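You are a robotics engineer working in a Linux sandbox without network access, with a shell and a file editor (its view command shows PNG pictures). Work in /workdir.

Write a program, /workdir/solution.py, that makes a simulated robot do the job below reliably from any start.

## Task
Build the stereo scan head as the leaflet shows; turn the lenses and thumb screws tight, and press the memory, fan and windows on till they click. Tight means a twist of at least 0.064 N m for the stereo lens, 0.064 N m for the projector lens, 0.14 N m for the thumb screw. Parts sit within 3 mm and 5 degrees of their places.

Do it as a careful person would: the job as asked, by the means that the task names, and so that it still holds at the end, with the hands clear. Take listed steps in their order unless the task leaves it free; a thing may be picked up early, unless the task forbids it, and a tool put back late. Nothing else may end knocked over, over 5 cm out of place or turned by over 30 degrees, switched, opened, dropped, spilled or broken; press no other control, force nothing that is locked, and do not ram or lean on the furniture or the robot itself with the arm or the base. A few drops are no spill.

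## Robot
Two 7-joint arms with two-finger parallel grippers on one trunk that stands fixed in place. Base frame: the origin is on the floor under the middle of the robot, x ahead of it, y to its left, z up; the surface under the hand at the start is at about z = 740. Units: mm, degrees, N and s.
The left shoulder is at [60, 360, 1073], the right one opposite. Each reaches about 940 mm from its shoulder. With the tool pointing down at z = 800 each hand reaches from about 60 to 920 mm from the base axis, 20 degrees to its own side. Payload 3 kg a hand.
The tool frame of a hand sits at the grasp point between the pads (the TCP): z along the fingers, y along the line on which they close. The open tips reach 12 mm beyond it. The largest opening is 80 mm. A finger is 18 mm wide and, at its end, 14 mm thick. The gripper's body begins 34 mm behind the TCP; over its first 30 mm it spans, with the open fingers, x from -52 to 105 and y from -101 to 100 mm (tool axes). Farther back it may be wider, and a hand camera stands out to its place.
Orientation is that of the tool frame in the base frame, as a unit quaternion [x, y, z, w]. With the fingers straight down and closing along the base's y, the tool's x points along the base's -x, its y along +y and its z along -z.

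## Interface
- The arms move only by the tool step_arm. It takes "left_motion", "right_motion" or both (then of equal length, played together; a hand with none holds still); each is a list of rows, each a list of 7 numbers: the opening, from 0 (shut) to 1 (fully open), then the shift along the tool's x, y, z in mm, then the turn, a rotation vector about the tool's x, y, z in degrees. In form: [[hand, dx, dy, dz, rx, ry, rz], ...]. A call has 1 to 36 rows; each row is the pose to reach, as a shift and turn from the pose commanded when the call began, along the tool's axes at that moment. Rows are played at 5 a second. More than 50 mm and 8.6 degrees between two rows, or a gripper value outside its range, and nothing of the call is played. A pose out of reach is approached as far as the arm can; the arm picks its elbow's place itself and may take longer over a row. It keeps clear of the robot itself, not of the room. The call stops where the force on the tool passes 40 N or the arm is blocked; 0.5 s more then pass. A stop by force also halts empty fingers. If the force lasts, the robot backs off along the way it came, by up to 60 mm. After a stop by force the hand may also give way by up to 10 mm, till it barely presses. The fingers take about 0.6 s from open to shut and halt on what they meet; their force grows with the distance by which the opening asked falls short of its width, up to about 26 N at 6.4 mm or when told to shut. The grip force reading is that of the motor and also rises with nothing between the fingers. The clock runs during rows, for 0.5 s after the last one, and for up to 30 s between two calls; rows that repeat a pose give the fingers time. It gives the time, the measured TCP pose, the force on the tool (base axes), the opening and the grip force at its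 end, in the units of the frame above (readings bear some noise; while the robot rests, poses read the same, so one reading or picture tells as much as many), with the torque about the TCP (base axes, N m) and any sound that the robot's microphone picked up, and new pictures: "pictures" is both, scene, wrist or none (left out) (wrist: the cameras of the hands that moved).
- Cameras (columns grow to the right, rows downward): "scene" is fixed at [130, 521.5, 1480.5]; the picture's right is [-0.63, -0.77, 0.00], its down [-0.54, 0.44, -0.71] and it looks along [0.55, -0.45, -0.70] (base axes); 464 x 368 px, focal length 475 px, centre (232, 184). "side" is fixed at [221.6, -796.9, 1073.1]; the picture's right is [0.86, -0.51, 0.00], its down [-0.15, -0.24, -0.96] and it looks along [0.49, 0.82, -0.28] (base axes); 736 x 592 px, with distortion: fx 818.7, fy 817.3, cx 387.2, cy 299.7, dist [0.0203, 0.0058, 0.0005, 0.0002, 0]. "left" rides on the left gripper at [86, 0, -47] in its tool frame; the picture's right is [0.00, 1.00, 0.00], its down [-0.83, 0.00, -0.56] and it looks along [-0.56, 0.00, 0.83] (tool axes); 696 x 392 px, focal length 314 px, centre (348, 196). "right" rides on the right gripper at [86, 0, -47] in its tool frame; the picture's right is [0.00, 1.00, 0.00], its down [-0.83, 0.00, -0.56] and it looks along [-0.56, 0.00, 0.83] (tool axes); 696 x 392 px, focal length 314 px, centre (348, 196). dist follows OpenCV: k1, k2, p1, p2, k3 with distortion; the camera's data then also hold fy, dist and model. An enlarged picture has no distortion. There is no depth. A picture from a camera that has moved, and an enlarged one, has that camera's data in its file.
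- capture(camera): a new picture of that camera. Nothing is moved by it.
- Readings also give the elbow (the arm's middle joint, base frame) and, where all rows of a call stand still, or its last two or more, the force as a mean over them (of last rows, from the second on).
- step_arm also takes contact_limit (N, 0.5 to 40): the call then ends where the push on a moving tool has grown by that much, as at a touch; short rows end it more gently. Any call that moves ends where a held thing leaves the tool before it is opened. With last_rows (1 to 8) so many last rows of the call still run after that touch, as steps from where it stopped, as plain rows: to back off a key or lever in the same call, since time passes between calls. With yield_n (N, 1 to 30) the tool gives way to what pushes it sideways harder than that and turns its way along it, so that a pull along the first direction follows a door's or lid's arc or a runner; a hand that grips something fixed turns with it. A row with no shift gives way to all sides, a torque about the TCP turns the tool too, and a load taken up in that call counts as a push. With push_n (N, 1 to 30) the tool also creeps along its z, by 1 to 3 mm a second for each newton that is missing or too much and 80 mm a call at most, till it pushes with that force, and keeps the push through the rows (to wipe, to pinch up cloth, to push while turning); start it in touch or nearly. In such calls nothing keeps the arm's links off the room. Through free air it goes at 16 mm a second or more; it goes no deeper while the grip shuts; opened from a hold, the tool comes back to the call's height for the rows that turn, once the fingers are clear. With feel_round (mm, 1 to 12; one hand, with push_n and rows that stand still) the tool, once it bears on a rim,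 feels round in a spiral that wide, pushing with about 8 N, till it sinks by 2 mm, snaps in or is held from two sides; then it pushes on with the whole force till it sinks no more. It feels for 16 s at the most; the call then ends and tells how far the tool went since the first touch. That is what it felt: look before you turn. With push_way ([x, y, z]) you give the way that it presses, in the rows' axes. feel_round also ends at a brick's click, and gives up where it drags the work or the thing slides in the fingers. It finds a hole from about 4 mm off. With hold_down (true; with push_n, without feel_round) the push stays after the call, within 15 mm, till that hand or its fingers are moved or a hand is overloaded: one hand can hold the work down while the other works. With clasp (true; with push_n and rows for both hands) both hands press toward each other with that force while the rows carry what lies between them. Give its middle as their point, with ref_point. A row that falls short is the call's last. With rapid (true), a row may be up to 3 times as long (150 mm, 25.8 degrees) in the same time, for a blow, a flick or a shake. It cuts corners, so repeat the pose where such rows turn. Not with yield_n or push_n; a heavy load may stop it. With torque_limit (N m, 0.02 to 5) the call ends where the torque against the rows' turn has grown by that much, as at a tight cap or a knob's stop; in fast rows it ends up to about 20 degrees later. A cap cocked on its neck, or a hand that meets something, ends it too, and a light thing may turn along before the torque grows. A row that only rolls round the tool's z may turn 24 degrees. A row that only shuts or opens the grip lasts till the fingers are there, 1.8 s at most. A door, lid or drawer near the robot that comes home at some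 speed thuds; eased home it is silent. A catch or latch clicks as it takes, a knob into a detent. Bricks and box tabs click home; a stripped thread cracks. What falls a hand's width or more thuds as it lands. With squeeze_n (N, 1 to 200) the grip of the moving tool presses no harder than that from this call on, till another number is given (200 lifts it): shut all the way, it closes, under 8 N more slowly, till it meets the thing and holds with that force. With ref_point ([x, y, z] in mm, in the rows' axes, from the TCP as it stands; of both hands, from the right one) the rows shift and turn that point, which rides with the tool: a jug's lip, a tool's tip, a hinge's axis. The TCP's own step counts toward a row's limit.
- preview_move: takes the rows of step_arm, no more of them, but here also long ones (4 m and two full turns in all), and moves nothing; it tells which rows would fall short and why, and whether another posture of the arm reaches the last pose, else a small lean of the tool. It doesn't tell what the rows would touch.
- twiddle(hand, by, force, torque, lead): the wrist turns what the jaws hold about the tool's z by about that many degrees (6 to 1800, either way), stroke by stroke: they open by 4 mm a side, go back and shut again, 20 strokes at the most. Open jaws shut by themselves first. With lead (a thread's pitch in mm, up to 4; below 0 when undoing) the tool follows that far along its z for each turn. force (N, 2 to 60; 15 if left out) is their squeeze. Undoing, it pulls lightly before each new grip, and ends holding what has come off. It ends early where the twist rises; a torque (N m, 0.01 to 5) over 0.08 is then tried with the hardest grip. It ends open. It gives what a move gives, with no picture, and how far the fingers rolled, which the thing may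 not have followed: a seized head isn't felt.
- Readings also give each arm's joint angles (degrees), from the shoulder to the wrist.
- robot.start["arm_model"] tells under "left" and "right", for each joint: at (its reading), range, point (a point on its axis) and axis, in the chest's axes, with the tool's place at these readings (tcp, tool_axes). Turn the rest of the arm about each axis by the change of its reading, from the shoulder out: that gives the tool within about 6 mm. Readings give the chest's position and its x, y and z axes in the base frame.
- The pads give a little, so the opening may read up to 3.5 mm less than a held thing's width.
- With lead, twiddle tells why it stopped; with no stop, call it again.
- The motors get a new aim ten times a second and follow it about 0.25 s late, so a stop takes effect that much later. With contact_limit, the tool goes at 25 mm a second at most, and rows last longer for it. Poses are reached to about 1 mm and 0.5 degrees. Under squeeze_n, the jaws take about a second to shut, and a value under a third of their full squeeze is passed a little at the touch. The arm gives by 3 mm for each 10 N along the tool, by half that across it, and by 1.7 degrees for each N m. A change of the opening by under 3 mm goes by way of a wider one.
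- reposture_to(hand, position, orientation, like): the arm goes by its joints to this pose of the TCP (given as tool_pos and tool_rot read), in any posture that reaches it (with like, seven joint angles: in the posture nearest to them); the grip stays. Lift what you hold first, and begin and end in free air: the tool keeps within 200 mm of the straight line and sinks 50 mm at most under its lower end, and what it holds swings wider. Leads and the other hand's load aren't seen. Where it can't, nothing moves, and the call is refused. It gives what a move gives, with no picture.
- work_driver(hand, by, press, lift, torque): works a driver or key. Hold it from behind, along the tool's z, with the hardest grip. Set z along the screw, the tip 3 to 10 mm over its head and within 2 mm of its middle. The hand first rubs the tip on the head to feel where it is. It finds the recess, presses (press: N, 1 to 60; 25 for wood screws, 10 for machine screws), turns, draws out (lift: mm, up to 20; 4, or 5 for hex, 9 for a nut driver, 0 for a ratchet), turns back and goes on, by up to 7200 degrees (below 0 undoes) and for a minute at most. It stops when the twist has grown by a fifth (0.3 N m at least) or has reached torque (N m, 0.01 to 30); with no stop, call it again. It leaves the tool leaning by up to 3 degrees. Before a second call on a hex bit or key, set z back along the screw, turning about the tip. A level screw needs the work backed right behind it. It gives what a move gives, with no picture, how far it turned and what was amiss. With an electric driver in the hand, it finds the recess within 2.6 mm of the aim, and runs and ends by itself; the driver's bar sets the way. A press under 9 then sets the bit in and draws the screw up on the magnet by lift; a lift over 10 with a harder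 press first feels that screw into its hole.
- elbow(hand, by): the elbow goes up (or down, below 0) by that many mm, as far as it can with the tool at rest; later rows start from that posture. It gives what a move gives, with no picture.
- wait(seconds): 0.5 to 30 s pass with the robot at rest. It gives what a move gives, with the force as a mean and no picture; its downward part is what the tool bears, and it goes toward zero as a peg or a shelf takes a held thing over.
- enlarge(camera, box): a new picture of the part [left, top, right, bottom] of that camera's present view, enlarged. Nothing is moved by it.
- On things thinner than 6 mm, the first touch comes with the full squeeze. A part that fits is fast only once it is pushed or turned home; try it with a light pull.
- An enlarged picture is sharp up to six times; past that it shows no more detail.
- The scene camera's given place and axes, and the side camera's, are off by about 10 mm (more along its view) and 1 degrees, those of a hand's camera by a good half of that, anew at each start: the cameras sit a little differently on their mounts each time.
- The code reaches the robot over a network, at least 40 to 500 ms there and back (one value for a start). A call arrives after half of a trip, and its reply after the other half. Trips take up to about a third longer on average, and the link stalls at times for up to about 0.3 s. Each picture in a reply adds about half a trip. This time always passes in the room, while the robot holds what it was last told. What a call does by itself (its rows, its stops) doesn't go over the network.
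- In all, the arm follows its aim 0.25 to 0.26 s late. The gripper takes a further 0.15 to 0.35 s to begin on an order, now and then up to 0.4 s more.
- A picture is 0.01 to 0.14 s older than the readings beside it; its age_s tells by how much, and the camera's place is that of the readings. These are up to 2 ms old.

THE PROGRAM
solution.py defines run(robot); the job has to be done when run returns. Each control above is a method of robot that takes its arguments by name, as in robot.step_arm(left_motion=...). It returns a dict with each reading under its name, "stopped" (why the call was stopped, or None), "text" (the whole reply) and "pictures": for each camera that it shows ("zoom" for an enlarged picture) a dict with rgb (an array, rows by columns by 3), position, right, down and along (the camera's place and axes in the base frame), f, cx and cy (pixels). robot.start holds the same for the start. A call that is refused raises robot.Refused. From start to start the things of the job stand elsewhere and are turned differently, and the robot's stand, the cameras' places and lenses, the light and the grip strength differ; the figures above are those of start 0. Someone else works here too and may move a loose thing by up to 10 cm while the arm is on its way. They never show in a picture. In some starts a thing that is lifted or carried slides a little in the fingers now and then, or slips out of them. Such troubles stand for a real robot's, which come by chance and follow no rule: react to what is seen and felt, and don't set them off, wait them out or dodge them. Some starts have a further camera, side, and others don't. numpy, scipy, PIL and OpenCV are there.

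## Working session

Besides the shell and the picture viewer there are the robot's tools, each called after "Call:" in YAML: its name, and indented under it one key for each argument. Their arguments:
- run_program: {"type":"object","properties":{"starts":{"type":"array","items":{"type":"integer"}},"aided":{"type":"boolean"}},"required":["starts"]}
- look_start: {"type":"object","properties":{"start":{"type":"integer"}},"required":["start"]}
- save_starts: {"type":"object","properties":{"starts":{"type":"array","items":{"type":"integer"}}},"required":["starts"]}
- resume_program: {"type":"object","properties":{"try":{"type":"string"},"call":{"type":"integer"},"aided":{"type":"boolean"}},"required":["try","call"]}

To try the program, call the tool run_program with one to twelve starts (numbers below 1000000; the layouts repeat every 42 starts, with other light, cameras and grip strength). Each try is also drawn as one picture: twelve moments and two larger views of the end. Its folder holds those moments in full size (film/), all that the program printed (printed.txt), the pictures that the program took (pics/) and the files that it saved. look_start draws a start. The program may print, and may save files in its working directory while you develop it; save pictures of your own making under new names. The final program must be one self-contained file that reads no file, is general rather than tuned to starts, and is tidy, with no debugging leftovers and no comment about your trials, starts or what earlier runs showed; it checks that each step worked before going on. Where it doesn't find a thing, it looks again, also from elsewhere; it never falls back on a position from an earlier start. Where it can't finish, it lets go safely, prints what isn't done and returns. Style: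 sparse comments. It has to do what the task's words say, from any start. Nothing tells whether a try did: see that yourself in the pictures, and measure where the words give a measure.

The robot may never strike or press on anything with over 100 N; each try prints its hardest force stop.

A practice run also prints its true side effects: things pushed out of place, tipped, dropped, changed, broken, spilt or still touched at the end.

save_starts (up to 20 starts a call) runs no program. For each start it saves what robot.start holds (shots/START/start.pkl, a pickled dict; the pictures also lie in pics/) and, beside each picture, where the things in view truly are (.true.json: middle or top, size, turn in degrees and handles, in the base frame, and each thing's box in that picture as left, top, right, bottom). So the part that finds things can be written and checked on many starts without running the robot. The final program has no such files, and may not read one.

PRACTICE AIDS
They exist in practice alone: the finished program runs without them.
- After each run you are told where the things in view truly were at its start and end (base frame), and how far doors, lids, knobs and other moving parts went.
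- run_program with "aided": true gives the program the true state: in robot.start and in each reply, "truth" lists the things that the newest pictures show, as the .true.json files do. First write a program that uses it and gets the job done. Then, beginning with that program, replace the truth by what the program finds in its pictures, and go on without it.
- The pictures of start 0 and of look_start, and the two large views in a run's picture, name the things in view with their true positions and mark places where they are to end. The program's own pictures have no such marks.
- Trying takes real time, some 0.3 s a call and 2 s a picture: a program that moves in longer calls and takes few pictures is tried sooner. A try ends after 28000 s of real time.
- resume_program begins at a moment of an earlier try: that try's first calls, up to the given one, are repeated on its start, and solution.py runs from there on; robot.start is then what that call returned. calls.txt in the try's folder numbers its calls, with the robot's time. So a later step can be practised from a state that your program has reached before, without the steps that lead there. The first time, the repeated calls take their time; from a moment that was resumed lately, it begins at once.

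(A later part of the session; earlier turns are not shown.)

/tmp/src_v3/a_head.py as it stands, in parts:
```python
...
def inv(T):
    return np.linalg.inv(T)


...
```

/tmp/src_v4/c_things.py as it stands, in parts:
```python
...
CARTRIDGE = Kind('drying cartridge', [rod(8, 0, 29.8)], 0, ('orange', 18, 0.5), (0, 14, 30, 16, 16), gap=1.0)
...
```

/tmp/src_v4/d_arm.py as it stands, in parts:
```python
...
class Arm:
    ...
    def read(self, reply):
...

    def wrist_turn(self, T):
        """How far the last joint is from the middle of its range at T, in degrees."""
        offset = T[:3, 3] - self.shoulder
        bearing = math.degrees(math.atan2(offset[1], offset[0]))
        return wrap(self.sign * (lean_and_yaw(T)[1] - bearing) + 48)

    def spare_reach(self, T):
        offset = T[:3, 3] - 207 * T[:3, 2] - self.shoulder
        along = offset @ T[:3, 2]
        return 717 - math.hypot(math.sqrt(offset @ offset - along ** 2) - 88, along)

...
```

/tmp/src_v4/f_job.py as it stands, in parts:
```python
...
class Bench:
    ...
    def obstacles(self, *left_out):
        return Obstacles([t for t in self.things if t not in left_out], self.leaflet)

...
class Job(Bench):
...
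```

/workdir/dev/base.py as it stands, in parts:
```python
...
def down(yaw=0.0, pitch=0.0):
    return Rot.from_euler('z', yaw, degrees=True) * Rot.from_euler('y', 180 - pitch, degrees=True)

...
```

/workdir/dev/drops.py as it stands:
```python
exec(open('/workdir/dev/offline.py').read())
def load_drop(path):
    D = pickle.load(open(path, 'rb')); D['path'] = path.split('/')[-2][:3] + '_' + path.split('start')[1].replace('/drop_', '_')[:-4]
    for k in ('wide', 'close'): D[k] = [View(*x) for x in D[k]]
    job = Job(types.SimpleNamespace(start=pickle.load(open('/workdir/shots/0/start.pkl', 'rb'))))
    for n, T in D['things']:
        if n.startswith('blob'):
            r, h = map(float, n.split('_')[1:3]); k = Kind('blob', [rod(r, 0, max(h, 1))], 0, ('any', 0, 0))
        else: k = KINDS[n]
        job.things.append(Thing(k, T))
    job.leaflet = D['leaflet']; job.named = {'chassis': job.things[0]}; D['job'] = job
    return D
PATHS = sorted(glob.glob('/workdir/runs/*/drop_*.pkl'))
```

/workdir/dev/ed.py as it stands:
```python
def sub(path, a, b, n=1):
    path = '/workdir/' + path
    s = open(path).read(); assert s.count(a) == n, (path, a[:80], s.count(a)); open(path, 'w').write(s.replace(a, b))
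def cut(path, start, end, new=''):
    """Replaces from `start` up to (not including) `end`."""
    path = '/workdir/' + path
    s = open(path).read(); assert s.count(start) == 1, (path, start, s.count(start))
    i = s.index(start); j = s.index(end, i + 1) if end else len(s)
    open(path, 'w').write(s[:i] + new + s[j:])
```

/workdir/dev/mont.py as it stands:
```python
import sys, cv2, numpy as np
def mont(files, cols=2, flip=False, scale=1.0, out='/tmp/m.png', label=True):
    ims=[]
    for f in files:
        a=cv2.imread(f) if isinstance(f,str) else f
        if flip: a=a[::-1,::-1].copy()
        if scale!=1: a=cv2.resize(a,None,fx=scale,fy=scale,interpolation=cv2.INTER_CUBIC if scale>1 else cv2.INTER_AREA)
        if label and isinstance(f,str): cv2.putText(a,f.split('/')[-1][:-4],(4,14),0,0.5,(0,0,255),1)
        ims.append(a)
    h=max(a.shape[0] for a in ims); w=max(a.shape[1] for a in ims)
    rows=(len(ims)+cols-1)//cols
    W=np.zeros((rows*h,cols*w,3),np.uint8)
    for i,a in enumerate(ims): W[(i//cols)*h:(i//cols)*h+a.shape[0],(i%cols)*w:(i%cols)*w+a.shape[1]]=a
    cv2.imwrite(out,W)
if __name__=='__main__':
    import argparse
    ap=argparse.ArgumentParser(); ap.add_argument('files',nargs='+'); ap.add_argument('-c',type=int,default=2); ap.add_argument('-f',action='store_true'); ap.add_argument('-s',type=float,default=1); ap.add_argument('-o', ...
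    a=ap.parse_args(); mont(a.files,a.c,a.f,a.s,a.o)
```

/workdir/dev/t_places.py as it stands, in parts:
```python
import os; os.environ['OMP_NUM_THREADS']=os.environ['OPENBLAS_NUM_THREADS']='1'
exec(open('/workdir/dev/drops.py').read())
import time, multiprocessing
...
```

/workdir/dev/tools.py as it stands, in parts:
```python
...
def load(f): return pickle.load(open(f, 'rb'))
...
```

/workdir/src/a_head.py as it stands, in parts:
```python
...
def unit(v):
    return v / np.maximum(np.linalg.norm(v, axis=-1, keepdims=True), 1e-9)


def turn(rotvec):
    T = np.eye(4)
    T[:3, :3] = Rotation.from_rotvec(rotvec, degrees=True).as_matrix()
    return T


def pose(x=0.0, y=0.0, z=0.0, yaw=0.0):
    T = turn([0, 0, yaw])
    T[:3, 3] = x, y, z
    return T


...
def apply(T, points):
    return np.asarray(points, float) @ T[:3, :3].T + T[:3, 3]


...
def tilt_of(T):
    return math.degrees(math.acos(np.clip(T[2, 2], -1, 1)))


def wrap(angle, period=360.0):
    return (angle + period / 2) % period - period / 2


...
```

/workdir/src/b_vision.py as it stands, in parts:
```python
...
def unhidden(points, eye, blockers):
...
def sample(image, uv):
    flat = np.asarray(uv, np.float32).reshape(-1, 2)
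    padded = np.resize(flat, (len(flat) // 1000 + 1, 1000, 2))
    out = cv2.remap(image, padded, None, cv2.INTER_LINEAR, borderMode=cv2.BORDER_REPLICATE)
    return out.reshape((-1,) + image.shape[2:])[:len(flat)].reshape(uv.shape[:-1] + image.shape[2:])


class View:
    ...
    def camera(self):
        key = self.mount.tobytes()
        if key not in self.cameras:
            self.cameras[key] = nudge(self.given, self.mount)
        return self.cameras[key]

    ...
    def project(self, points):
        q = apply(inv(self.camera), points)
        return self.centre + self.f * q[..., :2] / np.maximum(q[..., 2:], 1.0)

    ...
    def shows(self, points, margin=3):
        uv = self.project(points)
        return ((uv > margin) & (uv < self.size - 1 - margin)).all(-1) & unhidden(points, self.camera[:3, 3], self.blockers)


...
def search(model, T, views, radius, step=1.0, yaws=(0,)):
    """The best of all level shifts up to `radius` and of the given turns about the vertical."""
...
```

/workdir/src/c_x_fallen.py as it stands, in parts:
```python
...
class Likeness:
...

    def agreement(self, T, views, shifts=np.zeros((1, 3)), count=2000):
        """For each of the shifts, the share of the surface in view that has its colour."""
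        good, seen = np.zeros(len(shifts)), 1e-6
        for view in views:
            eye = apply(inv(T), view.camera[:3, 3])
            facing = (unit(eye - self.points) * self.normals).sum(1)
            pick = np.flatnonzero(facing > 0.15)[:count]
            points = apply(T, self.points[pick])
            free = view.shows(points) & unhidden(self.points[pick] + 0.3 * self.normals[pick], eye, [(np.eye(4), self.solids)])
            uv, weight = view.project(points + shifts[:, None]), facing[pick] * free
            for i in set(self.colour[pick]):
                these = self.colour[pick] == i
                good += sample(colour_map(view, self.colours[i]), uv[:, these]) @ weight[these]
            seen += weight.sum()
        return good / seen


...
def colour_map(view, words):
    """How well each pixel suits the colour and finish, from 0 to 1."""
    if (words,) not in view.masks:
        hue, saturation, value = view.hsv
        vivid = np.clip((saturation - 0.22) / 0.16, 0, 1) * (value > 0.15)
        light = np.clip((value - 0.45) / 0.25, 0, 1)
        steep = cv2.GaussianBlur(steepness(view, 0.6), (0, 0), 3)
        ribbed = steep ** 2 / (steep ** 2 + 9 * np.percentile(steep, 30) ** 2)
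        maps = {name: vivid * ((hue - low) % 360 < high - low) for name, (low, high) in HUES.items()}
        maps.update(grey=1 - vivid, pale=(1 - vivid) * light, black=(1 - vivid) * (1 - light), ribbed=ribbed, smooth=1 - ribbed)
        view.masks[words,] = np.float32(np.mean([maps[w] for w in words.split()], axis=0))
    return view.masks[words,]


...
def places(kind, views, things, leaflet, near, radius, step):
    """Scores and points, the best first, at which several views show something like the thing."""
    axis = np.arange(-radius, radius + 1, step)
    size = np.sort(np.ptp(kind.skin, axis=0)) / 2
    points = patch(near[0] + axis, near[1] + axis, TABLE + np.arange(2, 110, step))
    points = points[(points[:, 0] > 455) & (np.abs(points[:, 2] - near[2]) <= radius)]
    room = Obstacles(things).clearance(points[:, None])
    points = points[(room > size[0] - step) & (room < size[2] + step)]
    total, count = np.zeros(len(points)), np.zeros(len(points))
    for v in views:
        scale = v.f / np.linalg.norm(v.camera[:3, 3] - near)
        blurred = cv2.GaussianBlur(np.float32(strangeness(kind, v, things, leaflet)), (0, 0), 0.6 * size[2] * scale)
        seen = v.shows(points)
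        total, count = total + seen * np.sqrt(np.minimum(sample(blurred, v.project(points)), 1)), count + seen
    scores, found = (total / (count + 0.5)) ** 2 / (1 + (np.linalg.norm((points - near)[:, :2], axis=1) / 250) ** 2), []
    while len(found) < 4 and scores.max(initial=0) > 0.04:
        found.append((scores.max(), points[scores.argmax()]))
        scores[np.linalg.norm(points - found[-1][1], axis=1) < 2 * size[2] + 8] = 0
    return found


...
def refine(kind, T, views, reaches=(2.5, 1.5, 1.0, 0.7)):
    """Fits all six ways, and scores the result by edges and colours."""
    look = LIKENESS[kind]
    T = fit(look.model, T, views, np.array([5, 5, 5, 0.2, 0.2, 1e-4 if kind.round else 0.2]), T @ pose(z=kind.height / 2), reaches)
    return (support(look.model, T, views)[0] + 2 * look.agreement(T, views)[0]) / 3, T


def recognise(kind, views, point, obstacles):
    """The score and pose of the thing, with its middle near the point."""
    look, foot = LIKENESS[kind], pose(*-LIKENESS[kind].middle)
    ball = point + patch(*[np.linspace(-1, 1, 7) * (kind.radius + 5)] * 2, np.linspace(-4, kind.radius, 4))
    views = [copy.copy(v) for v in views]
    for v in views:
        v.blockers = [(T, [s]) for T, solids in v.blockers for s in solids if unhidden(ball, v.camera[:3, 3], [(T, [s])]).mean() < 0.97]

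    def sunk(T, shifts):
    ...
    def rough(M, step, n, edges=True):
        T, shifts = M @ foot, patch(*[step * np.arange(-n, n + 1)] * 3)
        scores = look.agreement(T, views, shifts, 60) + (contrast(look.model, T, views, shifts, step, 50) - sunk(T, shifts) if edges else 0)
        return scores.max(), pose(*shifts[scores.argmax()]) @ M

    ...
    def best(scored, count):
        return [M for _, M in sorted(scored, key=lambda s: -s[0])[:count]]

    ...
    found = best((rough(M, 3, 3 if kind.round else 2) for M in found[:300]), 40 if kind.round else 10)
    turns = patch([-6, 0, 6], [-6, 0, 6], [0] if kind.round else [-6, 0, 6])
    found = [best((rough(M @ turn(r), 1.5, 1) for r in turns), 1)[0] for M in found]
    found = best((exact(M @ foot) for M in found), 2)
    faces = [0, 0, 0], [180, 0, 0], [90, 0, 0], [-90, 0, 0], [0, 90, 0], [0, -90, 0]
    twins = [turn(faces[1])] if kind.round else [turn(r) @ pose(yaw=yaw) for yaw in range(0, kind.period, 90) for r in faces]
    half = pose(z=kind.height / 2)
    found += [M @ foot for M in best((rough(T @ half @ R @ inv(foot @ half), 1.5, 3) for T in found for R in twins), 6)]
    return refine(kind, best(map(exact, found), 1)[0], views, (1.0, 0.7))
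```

View /tmp/m1.png

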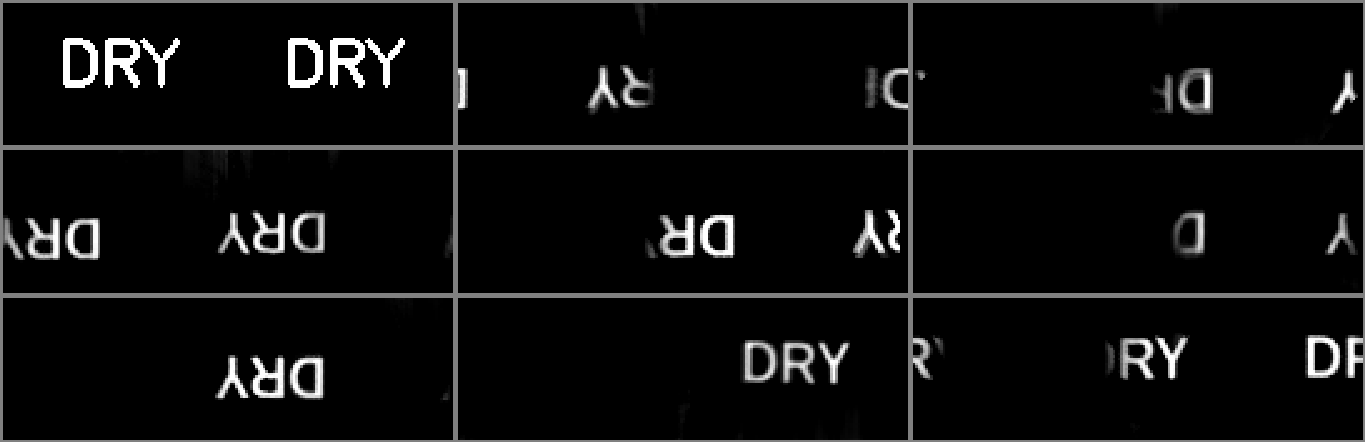

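```bash
cd /workdir && python3 - <<'E'
exec(open('/workdir/dev/ed.py').read())
sub('src/c_x_fallen.py', 'def recognise(', '''def by_lettering(T, views):
    """The cartridge's pose, turned over if the word on its side reads upside down."""
    angle, z = np.meshgrid(np.radians(np.arange(0, 360, 2)), np.arange(22, 7.9, -0.25))
    normals = np.stack([np.cos(angle), np.sin(angle), 0 * z], -1)
    points, ink, seen = apply(T, 8 * normals + z[..., None] * [0, 0, 1]), 0, 0.1
    for v in views:
        weight = np.maximum((unit(v.camera[:3, 3] - points) * (normals @ T[:3, :3].T)).sum(-1) - 0.25, 0) * v.shows(points)
        red = sample(v.rgb[..., 0], v.project(points))
        ink, seen = ink + weight * np.clip(0.9 - red / (np.median(red, axis=0) + 1), 0, 1), seen + weight
    ink = np.float32(np.tile(ink / seen, 2))
    word = np.float32(np.tile(cv2.putText(np.zeros((49, 90), np.uint8), 'DRY', (22, 28), cv2.FONT_HERSHEY_SIMPLEX, 0.72, 1, 2), 2))
    as_is, over = (cv2.matchTemplate(a, word, cv2.TM_CCORR).max() for a in (ink, ink[::-1, ::-1].copy()))
    return T if as_is >= over else T @ pose(z=CARTRIDGE.height) @ turn([180, 0, 0])


def recognise(''')
sub('src/c_x_fallen.py', "    return refine(kind, best(map(exact, found), 1)[0], views, (1.0, 0.7))\n", """    score, T = refine(kind, best(map(exact, found), 1)[0], views, (1.0, 0.7))
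    return score, by_lettering(T, views) if kind is CARTRIDGE else T
""")
E
cat > /tmp/t.py <<'E'
exec(open('/workdir/dev/drops.py').read())
for p in sorted(glob.glob('/tmp/ink_*.npy')):
    ink = np.float32(np.tile(np.load(p), 2))
    word = np.float32(np.tile(cv2.putText(np.zeros((49, 90), np.uint8), 'DRY', (22, 28), cv2.FONT_HERSHEY_SIMPLEX, 0.72, 1, 2), 2))
    print(p, [round(float(cv2.matchTemplate(a, word, cv2.TM_CCORR).max())) for a in (ink, ink[::-1, ::-1].copy())])
E
python3 /tmp/t.py; python3 dev/t_places.py BOARD; python3 dev/mont.py /tmp/rec/w027_13_13.png /tmp/rec/w027_12_06.png -c 1 -s 0.5; cp /tmp/m.png /tmp/m1.png
```

```text
/tmp/ink_027_10_11.npy [54, 99]
/tmp/ink_027_11_10.npy [35, 74]
/tmp/ink_027_12_05.npy [98, 197]
/tmp/ink_027_13_04.npy [85, 153]
/tmp/ink_027_14_08.npy [28, 47]
/tmp/ink_027_15_01.npy [78, 134]
/tmp/ink_027_16_00.npy [107, 64]
/tmp/ink_027_17_09.npy [177, 92]
BOARD      027_10_09 2s rank - seen 3 0.11(51) | fine 0.11(3.7)
BOARD      027_11_08 2s rank 0 seen 3 0.08(10) | fine 0.12(17.3)
BOARD      027_12_06 3s rank - seen 2 0.07(58) 0.06(34) | fine 0.34(4.7)
BOARD      027_13_13 3s rank - seen 3 0.20(35) 0.09(55) | fine 0.25(25.3)
BOARD      027_15_05 3s rank - seen 3 0.05(23) | fine 0.09(9.7)
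BOARD      027_16_12 3s rank 0 seen 3 0.09(17) 0.06(219) | fine 0.09(17.5)
BOARD      027_17_11 2s rank 1 seen 3 0.10(88) 0.10(6) | fine 0.11(3.7)
```

View /tmp/m1.png

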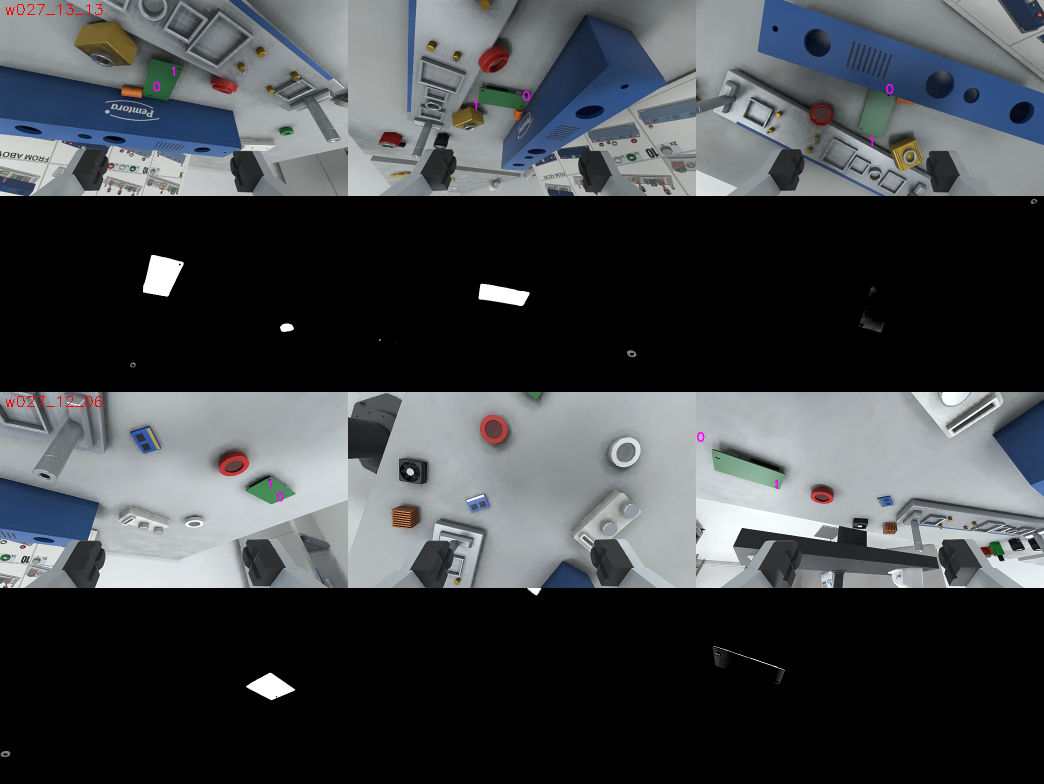

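View /tmp/rec/027_13_13.png

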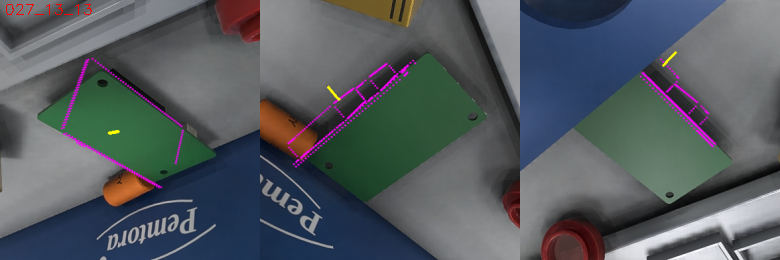

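```bash
cd /workdir && python3 - <<'E'
exec(open('/workdir/dev/ed.py').read())
cut('src/c_x_fallen.py', '    def agreement(', 'CHIPS = ', '''    def agreement(self, T, views, shifts=np.zeros((1, 3)), count=2000, bonus=0.0):
        """For each of the shifts, the share of the surface in view that has its colour, with a bonus for its area."""
        good, seen = np.zeros(len(shifts)), 1e-6
        for view in views:
            eye = apply(inv(T), view.camera[:3, 3])
            facing = (unit(eye - self.points) * self.normals).sum(1)
            front = np.flatnonzero(facing > 0.15)
            pick = front[:count]
            points = apply(T, self.points[pick])
            free = view.shows(points) & unhidden(self.points[pick] + 0.3 * self.normals[pick], eye, [(np.eye(4), self.solids)])
            uv, weight = view.project(points + shifts[:, None]), facing[pick] * free * max(1, len(front) / count)
            for i in set(self.colour[pick]):
                these = self.colour[pick] == i
                good += sample(colour_map(view, self.colours[i]), uv[:, these]) @ weight[these]
            seen += weight.sum()
        return good / seen + bonus * np.log(good / len(self.points) + 0.02)


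''')
sub('src/c_x_fallen.py', "look.agreement(T, views, shifts, 60) + (", "look.agreement(T, views, shifts, 60, 0.2) + (")
sub('src/c_x_fallen.py', "        maps.update(grey=1 - vivid,", "        maps['green'] = np.clip((saturation - 0.1) / 0.1, 0, 1) * (value > 0.25) * (np.abs(hue - 130) < 35)\n        maps.update(grey=1 - vivid,")
sub('src/c_x_fallen.py', "0.6 * size[2] * scale)", "0.6 * min(size[2], 22) * scale)")
sub('src/c_x_fallen.py', "< 2 * size[2] + 8]", "< min(2 * size[2] + 8, 60)]")
E
python3 dev/t_rec.py BOARD MEMORY TEXTURE
```

```text
ok  BOARD      027_10_09 score 0.88 (0.79 0.93) tilt 1/0 err 0.6 21s rank 1 ['0.27', '0.19', '0.10'] off 19
ok  BOARD      027_11_08 score 0.89 (0.83 0.92) tilt 10/10 err 0.7 23s rank 0 ['0.23', '0.12', '0.06', '0.05'] off 22
ok  BOARD      027_12_06 score 0.94 (0.85 0.99) tilt 179/180 err 1.0 19s rank 0 ['0.29', '0.15', '0.09', '0.08'] off 4
ok  BOARD      027_13_13 score 0.89 (0.78 0.95) tilt 179/180 err 0.7 22s rank 0 ['0.56', '0.10', '0.09', '0.06'] off 1
ok  BOARD      027_15_05 score 0.89 (0.81 0.93) tilt 0/0 err 0.7 19s rank 0 ['0.16', '0.06'] off 16
ok  BOARD      027_16_12 score 0.89 (0.76 0.95) tilt 0/0 err 0.8 22s rank 0 ['0.22', '0.14', '0.09'] off 21
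ok  BOARD      027_17_11 score 0.88 (0.79 0.93) tilt 0/0 err 0.8 20s rank 0 ['0.27', '0.25', '0.12', '0.04'] off 18
ok  MEMORY     027_10_07 score 0.82 (0.79 0.84) tilt 92/90 err 0.4 13s rank 0 ['0.16', '0.12', '0.09', '0.08'] off 3
ok  MEMORY     027_11_12 score 0.88 (0.78 0.93) tilt 90/90 err 0.3 13s rank 0 ['0.30', '0.08', '0.07', '0.06'] off 3
ok  MEMORY     027_12_00 score 0.85 (0.79 0.88) tilt 90/90 err 1.1 13s rank 0 ['0.37', '0.08', '0.08', '0.06'] off 3
ok  MEMORY     027_16_10 score 0.82 (0.78 0.86) tilt 89/90 err 0.7 13s rank 0 ['0.21', '0.07', '0.06', '0.06'] off 5
ok  MEMORY     027_17_02 score 0.84 (0.74 0.89) tilt 90/90 err 0.5 13s rank 0 ['0.29', '0.09', '0.09', '0.07'] off 3
ok  TEXTURE    027_10_12 score 0.90 (0.81 0.95) tilt 91/90 err 0.6 9s rank 0 ['0.21', '0.07', '0.05'] off 11
ok  TEXTURE    027_12_10 score 0.92 (0.80 0.98) tilt 90/90 err 0.3 10s rank 0 ['0.46', '0.06'] off 8
ok  TEXTURE    027_13_03 score 0.91 (0.81 0.96) tilt 90/90 err 0.6 11s rank 0 ['0.32', '0.05', '0.04', '0.04'] off 8
ok  TEXTURE    027_14_02 score 0.91 (0.79 0.97) tilt 91/90 err 1.0 10s rank 0 ['0.42'] off 10
ok  TEXTURE    027_15_06 score 0.94 (0.85 0.99) tilt 90/90 err 0.5 10s rank 0 ['0.44', '0.09', '0.05', '0.04'] off 8
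ok  TEXTURE    027_16_02 score 0.91 (0.80 0.96) tilt 0/0 err 1.1 11s rank 0 ['0.38', '0.04'] off 10
ok  TEXTURE    027_17_12 score 0.94 (0.84 0.99) tilt 90/90 err 0.2 10s rank 0 ['0.45', '0.06', '0.05'] off 9
```

```bash
cd /workdir
for s in 0 1 6 7 9; do echo "--- $s"; awk '/^cover \//{p=1} /checkpoint cover/{p=0} p' runs/025_start$s/log.txt | grep -v "#" | cut -c1-150; done; grep -h twiddle runs/025_start0/log.txt runs/025_start6/log.txt | cut -c1-420
```

```text
--- 0
cover / cover relay right 5.35 [60.86 -1.11 69.28] (array([ 9.9 , 10.05,  0.  ]), -179.1229028265154) 8
   in hand 0.84
   SLID 1.63 0.19
cover / cover final right 0.29 [ 0. -0. 71.] (array([0., 0., 0.]), 180.0) 7
   in hand 0.80
   sag 0.04 0.83
   level [ 0.41 -0.11 -0.2 ] [-0.  0. -0.]
   left [ 0.11 -0.05] -0.05 0.86
--- 1
cover / cover relay left 1.89 [-61.45   0.    69.92] (array([  0., -15.,   0.]), 0.0) 8
   in hand 0.86
   sag 0.14 0.76
cover / cover final left 0.40 [-0.  0. 71.] (array([ 0., -0.,  0.]), 0.0) 7
   in hand 0.81
   sag 0.16 0.88
   level [ 0.03 -0.53 -0.  ] [ 0.    0.   -0.28]
   left [-0.44 -0.43] -0.04 0.79
--- 6
cover / cover relay right 0.55 [ 1.45 -0.   69.92] (array([ 0., 15.,  0.]), 180.0) 8
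   in hand 0.88
LOST the cover has left the fingers
seek cover 0.90 [828.51 -82.87 740.  ] -105.04
cover / cover final right 2.86 [ 1.85 -0.   72.92] (array([ 0., 15.,  0.]), 180.0) 7
   in hand 0.87
   sag 0.01 0.87
   level [ 0.02 -0.48 -0.49] [-0.27  0.28 -0.07]
   left [-0.38 -0.17] -0.08 0.69
--- 7
cover / cover relay right 1.11 [ 1.45 -0.24 69.92] (array([ 1.95, 15.  ,  0.  ]), -179.7366687293385) 8
   in hand 0.95
   sag 0.02 0.94
cover / cover final right 0.53 [ 0. -0. 71.] (array([0., 0., 0.]), 180.0) 7
   in hand 0.85
   sag 0.02 0.83
   level [0.4  1.11 0.2 ] [ 0.16 -0.01  0.06]
   left [-0.32  0.8 ] 0.00 0.81
--- 9
cover / cover relay right 3.23 [ 0.86 -0.89 69.32] (array([ 7.92, 10.03,  0.  ]), -179.2989601255397) 8
   in hand 0.88
   sag 0.25 0.84
cover / cover final right 0.69 [ 0. -0. 71.] (array([0., 0., 0.]), 180.0) 7
   in hand 0.83
   sag 0.28 0.80
   level [-0.19  0.43  0.1 ] [ 0.   -0.   -0.13]
   left [-0.17 -0.4 ] -0.09 0.84
   #252 twiddle r  {'by': 1800, 'force': 15, 'torque': 0.1024, 'lead': 0.8} t=603 j=41,52,-15,79,16,50,110 p=[694.7   3.8 813. ] F=[0.  0.1 0.2] w=47.2 fingers rolled: 1070.0 | strokes: 7
   #253 twiddle r  {'by': 1800, 'force': 15, 'torque': 0.1024, 'lead': 0.8} t=626 j=18,52,16,79,-16,50,-45 p=[694.2   4.2 813.2] F=[-0.5 -0.9 -0.7] w=47.2 fingers rolled: 2.0 | strokes: 2 | stopped: the twist at the wrist rose to the torque asked for
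   #284 twiddle l  {'by': 1800, 'force': 15, 'torque': 0.1024, 'lead': 0.8} t=756 j=-12,50,36,93,-37,48,-190 p=[711.6 146.4 820.9] F=[-0.4  0.2  0. ] w=45.1 fingers rolled: 1060.0 | strokes: 7
   #285 twiddle l  {'by': 1800, 'force': 15, 'torque': 0.1024, 'lead': 0.8} t=781 j=11,43,8,95,-9,43,-45 p=[711.9 146.2 821.1] F=[-0.1 -0.6  0.7] w=45.1 fingers rolled: 12.0 | strokes: 2 | stopped: the twist at the wrist rose to the torque asked for
   #311 twiddle r  {'by': 1800, 'force': 15, 'torque': 0.1024, 'lead': 0.8} t=898 j=39,42,-18,98,19,42,115 p=[ 680.5 -102.4  818.4] F=[-0.6  0.2 -1. ] w=44.8 fingers rolled: 1070.0 | strokes: 7
   #312 twiddle r  {'by': 1800, 'force': 15, 'torque': 0.1024, 'lead': 0.8} t=920 j=10,41,13,98,-13,42,-34 p=[ 680.2 -102.7  818.3] F=[-0.4  0.3  0. ] w=45.2 fingers rolled: 2.0 | strokes: 2 | stopped: the twist at the wrist rose to the torque asked for
   #416 twiddle l  {'by': 1800, 'force': 15, 'torque': 0.22400000000000003, 'lead': 0.8} t=1204 j=-21,48,43,95,-41,52,-200 p=[716.3 191.5 847.4] F=[ 0.   0.4 -0.6] w=32.9 fingers rolled: 1070.0 | strokes: 7
   #417 twiddle l  {'by': 1800, 'force': 15, 'torque': 0.22400000000000003, 'lead': 0.8} t=1267 j=-20,47,40,96,-38,50,-192 p=[716.  191.2 847.1] F=[ 0.  -0.2  0.6] w=32.9 fingers rolled: 890.0 | strokes: 6
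   #418 twiddle l  {'by': 1800, 'force': 15, 'torque': 0.22400000000000003, 'lead': 0.8} t=1324 j=6,38,9,98,-9,43,-29 p=[715.7 191.4 848.7] F=[ 0.2  0.2 -0.2] w=33.5 fingers rolled: 415.0 | strokes: 6 | stopped: the twist at the wrist rose to the torque asked for
   #451 twiddle r  {'by': 1800, 'force': 15, 'torque': 0.22400000000000003, 'lead': 0.8} t=1456 j=42,37,-24,104,22,43,119 p=[ 674.4 -146.3  846.8] F=[ 0.3 -0.4 -0.9] w=33.1 fingers rolled: 1080.0 | strokes: 7
   #452 twiddle r  {'by': 1800, 'force': 15, 'torque': 0.22400000000000003, 'lead': 0.8} t=1518 j=43,38,-26,104,22,43,119 p=[ 673.9 -146.6  845.3] F=[ 0.2 -0.2  0.4] w=33.1 fingers rolled: 900.0 | strokes: 6
   #453 twiddle r  {'by': 1800, 'force': 15, 'torque': 0.22400000000000003, 'lead': 0.8} t=1554 j=26,35,-8,104,6,41,48 p=[ 673.6 -146.5  845.3] F=[ 0.5 -0.9  0.3] w=33.6 fingers rolled: 272.0 | strokes: 4 | stopped: the twist at the wrist rose to the torque asked for
   #245 twiddle r  {'by': 1800, 'force': 15, 'torque': 0.1024, 'lead': 0.8} t=532 j=48,46,-22,94,23,44,113 p=[660.4 -24.  814.6] F=[ 0.2  0.5 -0.7] w=47.1 fingers rolled: 1070.0 | strokes: 7
   #246 twiddle r  {'by': 1800, 'force': 15, 'torque': 0.1024, 'lead': 0.8} t=555 j=20,44,10,94,-10,43,-35 p=[660.6 -24.6 815.5] F=[-0.5  0.7  0.4] w=46.4 fingers rolled: 2.0 | strokes: 2 | stopped: the twist at the wrist rose to the torque asked for
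   #268 twiddle r  {'by': 1800, 'force': 15, 'torque': 0.1024, 'lead': 0.8} t=660 j=45,60,-10,63,10,58,106 p=[665.4 118.9 818.7] F=[ 0.2 -0.1  0.3] w=45.4 fingers rolled: 1060.0 | strokes: 7
   #269 twiddle r  {'by': 1800, 'force': 15, 'torque': 0.1024, 'lead': 0.8} t=684 j=29,61,16,62,-16,59,-42 p=[665.3 118.9 819. ] F=[-0.2 -0.4 -0.1] w=45.4 fingers rolled: 12.0 | strokes: 2 | stopped: the twist at the wrist rose to the torque asked for
   #291 twiddle r  {'by': 1800, 'force': 15, 'torque': 0.1024, 'lead': 0.8} t=795 j=28,36,-8,106,8,38,67 p=[ 657.3 -131.6  819.4] F=[ 0.1  0.4 -0.3] w=45.2 fingers rolled: 1033.0 | strokes: 8 | stopped: the twist at the wrist rose to the torque asked for
   #406 twiddle l  {'by': 1800, 'force': 15, 'torque': 0.22400000000000003, 'lead': 0.8} t=1070 j=-19,41,40,106,-36,46,-202 p=[666.2 163.4 850. ] F=[-0.5  0.2  0. ] w=33.7 fingers rolled: 1080.0 | strokes: 7
   #407 twiddle l  {'by': 1800, 'force': 15, 'torque': 0.22400000000000003, 'lead': 0.8} t=1132 j=-21,42,42,106,-39,46,-191 p=[666.  163.7 848.4] F=[ 0.7 -0.4 -0.2] w=32.9 fingers rolled: 890.0 | strokes: 6
   #408 twiddle l  {'by': 1800, 'force': 15, 'torque': 0.22400000000000003, 'lead': 0.8} t=1170 j=-8,36,28,107,-25,42,-112 p=[665.4 163.9 848.5] F=[-0.1  0.1 -0.4] w=32.4 fingers rolled: 272.0 | strokes: 4 | stopped: the twist at the wrist rose to the torque asked for
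   #432 twiddle r  {'by': 1800, 'force': 15, 'torque': 0.22400000000000003, 'lead': 0.8} t=1285 j=36,32,-20,111,17,40,118 p=[ 655.3 -175.9  846.6] F=[-0.4 -0.2 -0.6] w=32.9 fingers rolled: 1070.0 | strokes: 7
   #433 twiddle r  {'by': 1800, 'force': 15, 'torque': 0.22400000000000003, 'lead': 0.8} t=1346 j=35,32,-18,110,16,40,119 p=[ 655.2 -175.8  845.3] F=[ 0.1  0.1 -0.3] w=32.9 fingers rolled: 900.0 | strokes: 6
   #434 twiddle r  {'by': 1800, 'force': 15, 'torque': 0.22400000000000003, 'lead': 0.8} t=1383 j=16,31,1,111,0,39,28 p=[ 655.9 -176.3  845.5] F=[0.1 0.5 0.7] w=33.8 fingers rolled: 246.0 | strokes: 4 | stopped: the twist at the wrist rose to the torque asked for
```

```bash
cd /workdir && cat > dev/t_wrist.py <<'E'
exec(open('/workdir/dev/offline.py').read())
import re
start = pickle.load(open('shots/0/start.pkl', 'rb')); M = start['arm_model']
job = Job(types.SimpleNamespace(start=start))
def fk(side, q):
    m = M[side]; A = np.eye(4)
    for j, a in zip(m['joints'], q):
        p = np.array(j['point'], float); A = A @ pose(*p) @ turn(unit(np.array(j['axis'], float)) * (a - j['at'])) @ pose(*-p)
    T = np.eye(4); T[:3, :3] = np.array(m['tool_axes']).T; T[:3, 3] = m['tcp']
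    return pose(0, 0, 1073) @ A @ T
rows = []
for f in [g for n in sys.argv[1:] for g in glob.glob('runs/%s_*/log.txt' % n)]:
    for l in open(f):
        m = re.search(r'step_arm (\w) .* j=([-\d,]+) p=\[(.*?)\]', l)
        if m:
            arm = job.arms[m[1] == 'r']; q = [float(x) for x in m[2].split(',')]; T = fk(arm.side, q)
            rows.append((180 - tilt_of(T), wrap(arm.wrist_turn(T) - 48 - q[6]), np.linalg.norm(T[:3, 3] - np.fromstring(m[3], sep=' ')), q[6], q[4], q[5]))
rows = np.array(rows)
for lo, hi in ((0, 5), (5, 25), (25, 45), (45, 65), (65, 120)):
    r = rows[(rows[:, 0] >= lo) & (rows[:, 0] < hi)]
    if len(r): print(lo, hi, len(r), 'err pct', np.percentile(r[:, 1], [1, 10, 50, 90, 99]), 'fk', np.median(r[:, 2]), 'j5', np.percentile(r[:, 4], [1, 99]), 'j6', np.percentile(r[:, 5], [1, 99]))
E
python3 - <<'E'
import pickle; s=pickle.load(open('/workdir/shots/0/start.pkl','rb')); m=s['arm_model']['left']; print(m.keys()); print([(j['range'], j['point']) for j in m['joints']])
E
python3 dev/t_wrist.py 025 026 027
python3 - <<'E'
exec(open('/workdir/dev/ed.py').read())
cut('src/d_arm.py', '    def wrist_turn(', '    def spare_reach', '''    def forearm(self, T):
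        """The way that the forearm points with the elbow up, along the tool's axes."""
        x, y, z = T[:3, 3] - 207 * T[:3, 2] - self.shoulder
        span = min(max(math.hypot(x, y, z) - 70, 100), 719)
        dip = math.acos((393 ** 2 + span ** 2 - 327 ** 2) / (786 * span)) - math.atan2(z, math.hypot(x, y)) - 0.21
        return unit(np.array([x, y, -math.hypot(x, y) * math.tan(min(dip, 1.4))])) @ T[:3, :3]

    def wrist_turn(self, T):
        """How far the last joint is from the middle of its range at T, in degrees."""
        x, y, _ = self.forearm(T)
        return wrap(self.sign * math.degrees(math.atan2(-y, -x)) + 48)

''')
E
python3 dev/t_wrist.py 025 026 027
```

```text
dict_keys(['at', 'range', 'point', 'axis', 'slides', 'tcp', 'tool_axes'])Traceback (most recent call last):
  File "<stdin>", line 1, in <module>
KeyError: 'joints'
Traceback (most recent call last):
  File "/workdir/dev/t_wrist.py", line 16, in <module>
    arm = job.arms[m[1] == 'r']; q = [float(x) for x in m[2].split(',')]; T = fk(arm.side, q)
                                                                              ~~^^^^^^^^^^^^^
  File "/workdir/dev/t_wrist.py", line 7, in fk
    for j, a in zip(m['joints'], q):
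                    ~^^^^^^^^^^
KeyError: 'joints'
Traceback (most recent call last):
  File "/workdir/dev/t_wrist.py", line 16, in <module>
    arm = job.arms[m[1] == 'r']; q = [float(x) for x in m[2].split(',')]; T = fk(arm.side, q)
                                                                              ~~^^^^^^^^^^^^^
  File "/workdir/dev/t_wrist.py", line 7, in fk
    for j, a in zip(m['joints'], q):
                    ~^^^^^^^^^^
KeyError: 'joints'
```

```bash
cd /workdir && python3 - <<'E'
import pickle; s=pickle.load(open('/workdir/shots/0/start.pkl','rb')); m=s['arm_model']['left']; print(m)
exec(open('/workdir/dev/ed.py').read())
sub('dev/t_wrist.py', """    for j, a in zip(m['joints'], q):
        p = np.array(j['point'], float); A = A @ pose(*p) @ turn(unit(np.array(j['axis'], float)) * (a - j['at'])) @ pose(*-p)""", """    for p, axis, at, a in zip(np.array(m['point'], float), np.array(m['axis'], float), m['at'], q):
        A = A @ pose(*p) @ turn(unit(axis) * (a - at)) @ pose(*-p)""")
E
python3 dev/t_wrist.py 025 026 027; sed "s#exec(open('/workdir/dev/offline.py').read())#exec(open('/workdir/dev/offline.py').read().replace('/workdir/src/', '/workdir/old/src_v4/'))#" dev/t_wrist.py > /tmp/t.py; echo old; python3 /tmp/t.py 025 026 027
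```

```text
{'at': [18.38, -11.34, 5.81, 132.08, 1.33, 59.21, 23.38], 'range': [[-164.0, 164.0], [-99.0, 99.0], [-164.0, 164.0], [6.0, 174.0], [-164.0, 164.0], [-33.0, 179.0], [-209.0, 119.0]], 'point': [[60.0, 360.0, 0.0], [60.0, 360.0, 0.0], [1.0, 379.6, 309.8], [74.7, 346.3, 326.0], [415.5, 196.8, 200.3], [415.5, 196.8, 200.3], [496.3, 161.8, 93.3]], 'axis': [[0.0, 0.0, -1.0], [0.3153, 0.949, 0.0], [0.1867, -0.062, -0.9805], [0.4079, 0.9128, 0.0199], [-0.7885, 0.3412, 0.5118], [0.3971, 0.9178, -0.0001], [-0.0001, 0.0001, 1.0]], 'slides': [False, False, False, False, False, False, False], 'tcp': [496.3, 161.8, -6.7], 'tool_axes': [[-1.0, 0.0004, -0.0001], [0.0004, 1.0, -0.0001], [0.0001, -0.0001, -1.0]]}
0 5 3162 err pct [-27.39  -9.89  -0.01  16.02  28.65] fk 5.82567625939706 j5 [-44.    44.39] j6 [15. 66.]
5 25 1241 err pct [-31.88 -15.31  -2.04  18.25  41.03] fk 5.681304725974621 j5 [-59.6  55. ] j6 [ 6. 88.]
25 45 130 err pct [-39.07 -11.13   0.41  14.75  81.33] fk 5.767450155801898 j5 [-59.84 126.12] j6 [-24.55 128.42]
45 65 177 err pct [-72.4  -19.21   3.52  19.74 110.35] fk 5.559385201607647 j5 [-164.  164.] j6 [-18.72 136.  ]
65 120 90 err pct [-78.48 -14.43  13.88  18.61  23.13] fk 5.707244906005569 j5 [-43.55 116.22] j6 [-6.   95.11]
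old
0 5 3162 err pct [-27.39 -10.23  -0.03  16.27  28.79] fk 5.82567625939706 j5 [-44.    44.39] j6 [15. 66.]
5 25 1241 err pct [-47.56 -23.9   -1.7   16.57  41.67] fk 5.681304725974621 j5 [-59.6  55. ] j6 [ 6. 88.]
25 45 130 err pct [-68.61 -16.19   1.53  29.97 112.61] fk 5.767450155801898 j5 [-59.84 126.12] j6 [-24.55 128.42]
45 65 177 err pct [-124.29  -69.67    4.34   70.02  149.68] fk 5.559385201607647 j5 [-164.  164.] j6 [-18.72 136.  ]
65 120 90 err pct [  9.58  66.83  92.95 106.63 110.72] fk 5.707244906005569 j5 [-43.55 116.22] j6 [-6.   95.11]
```

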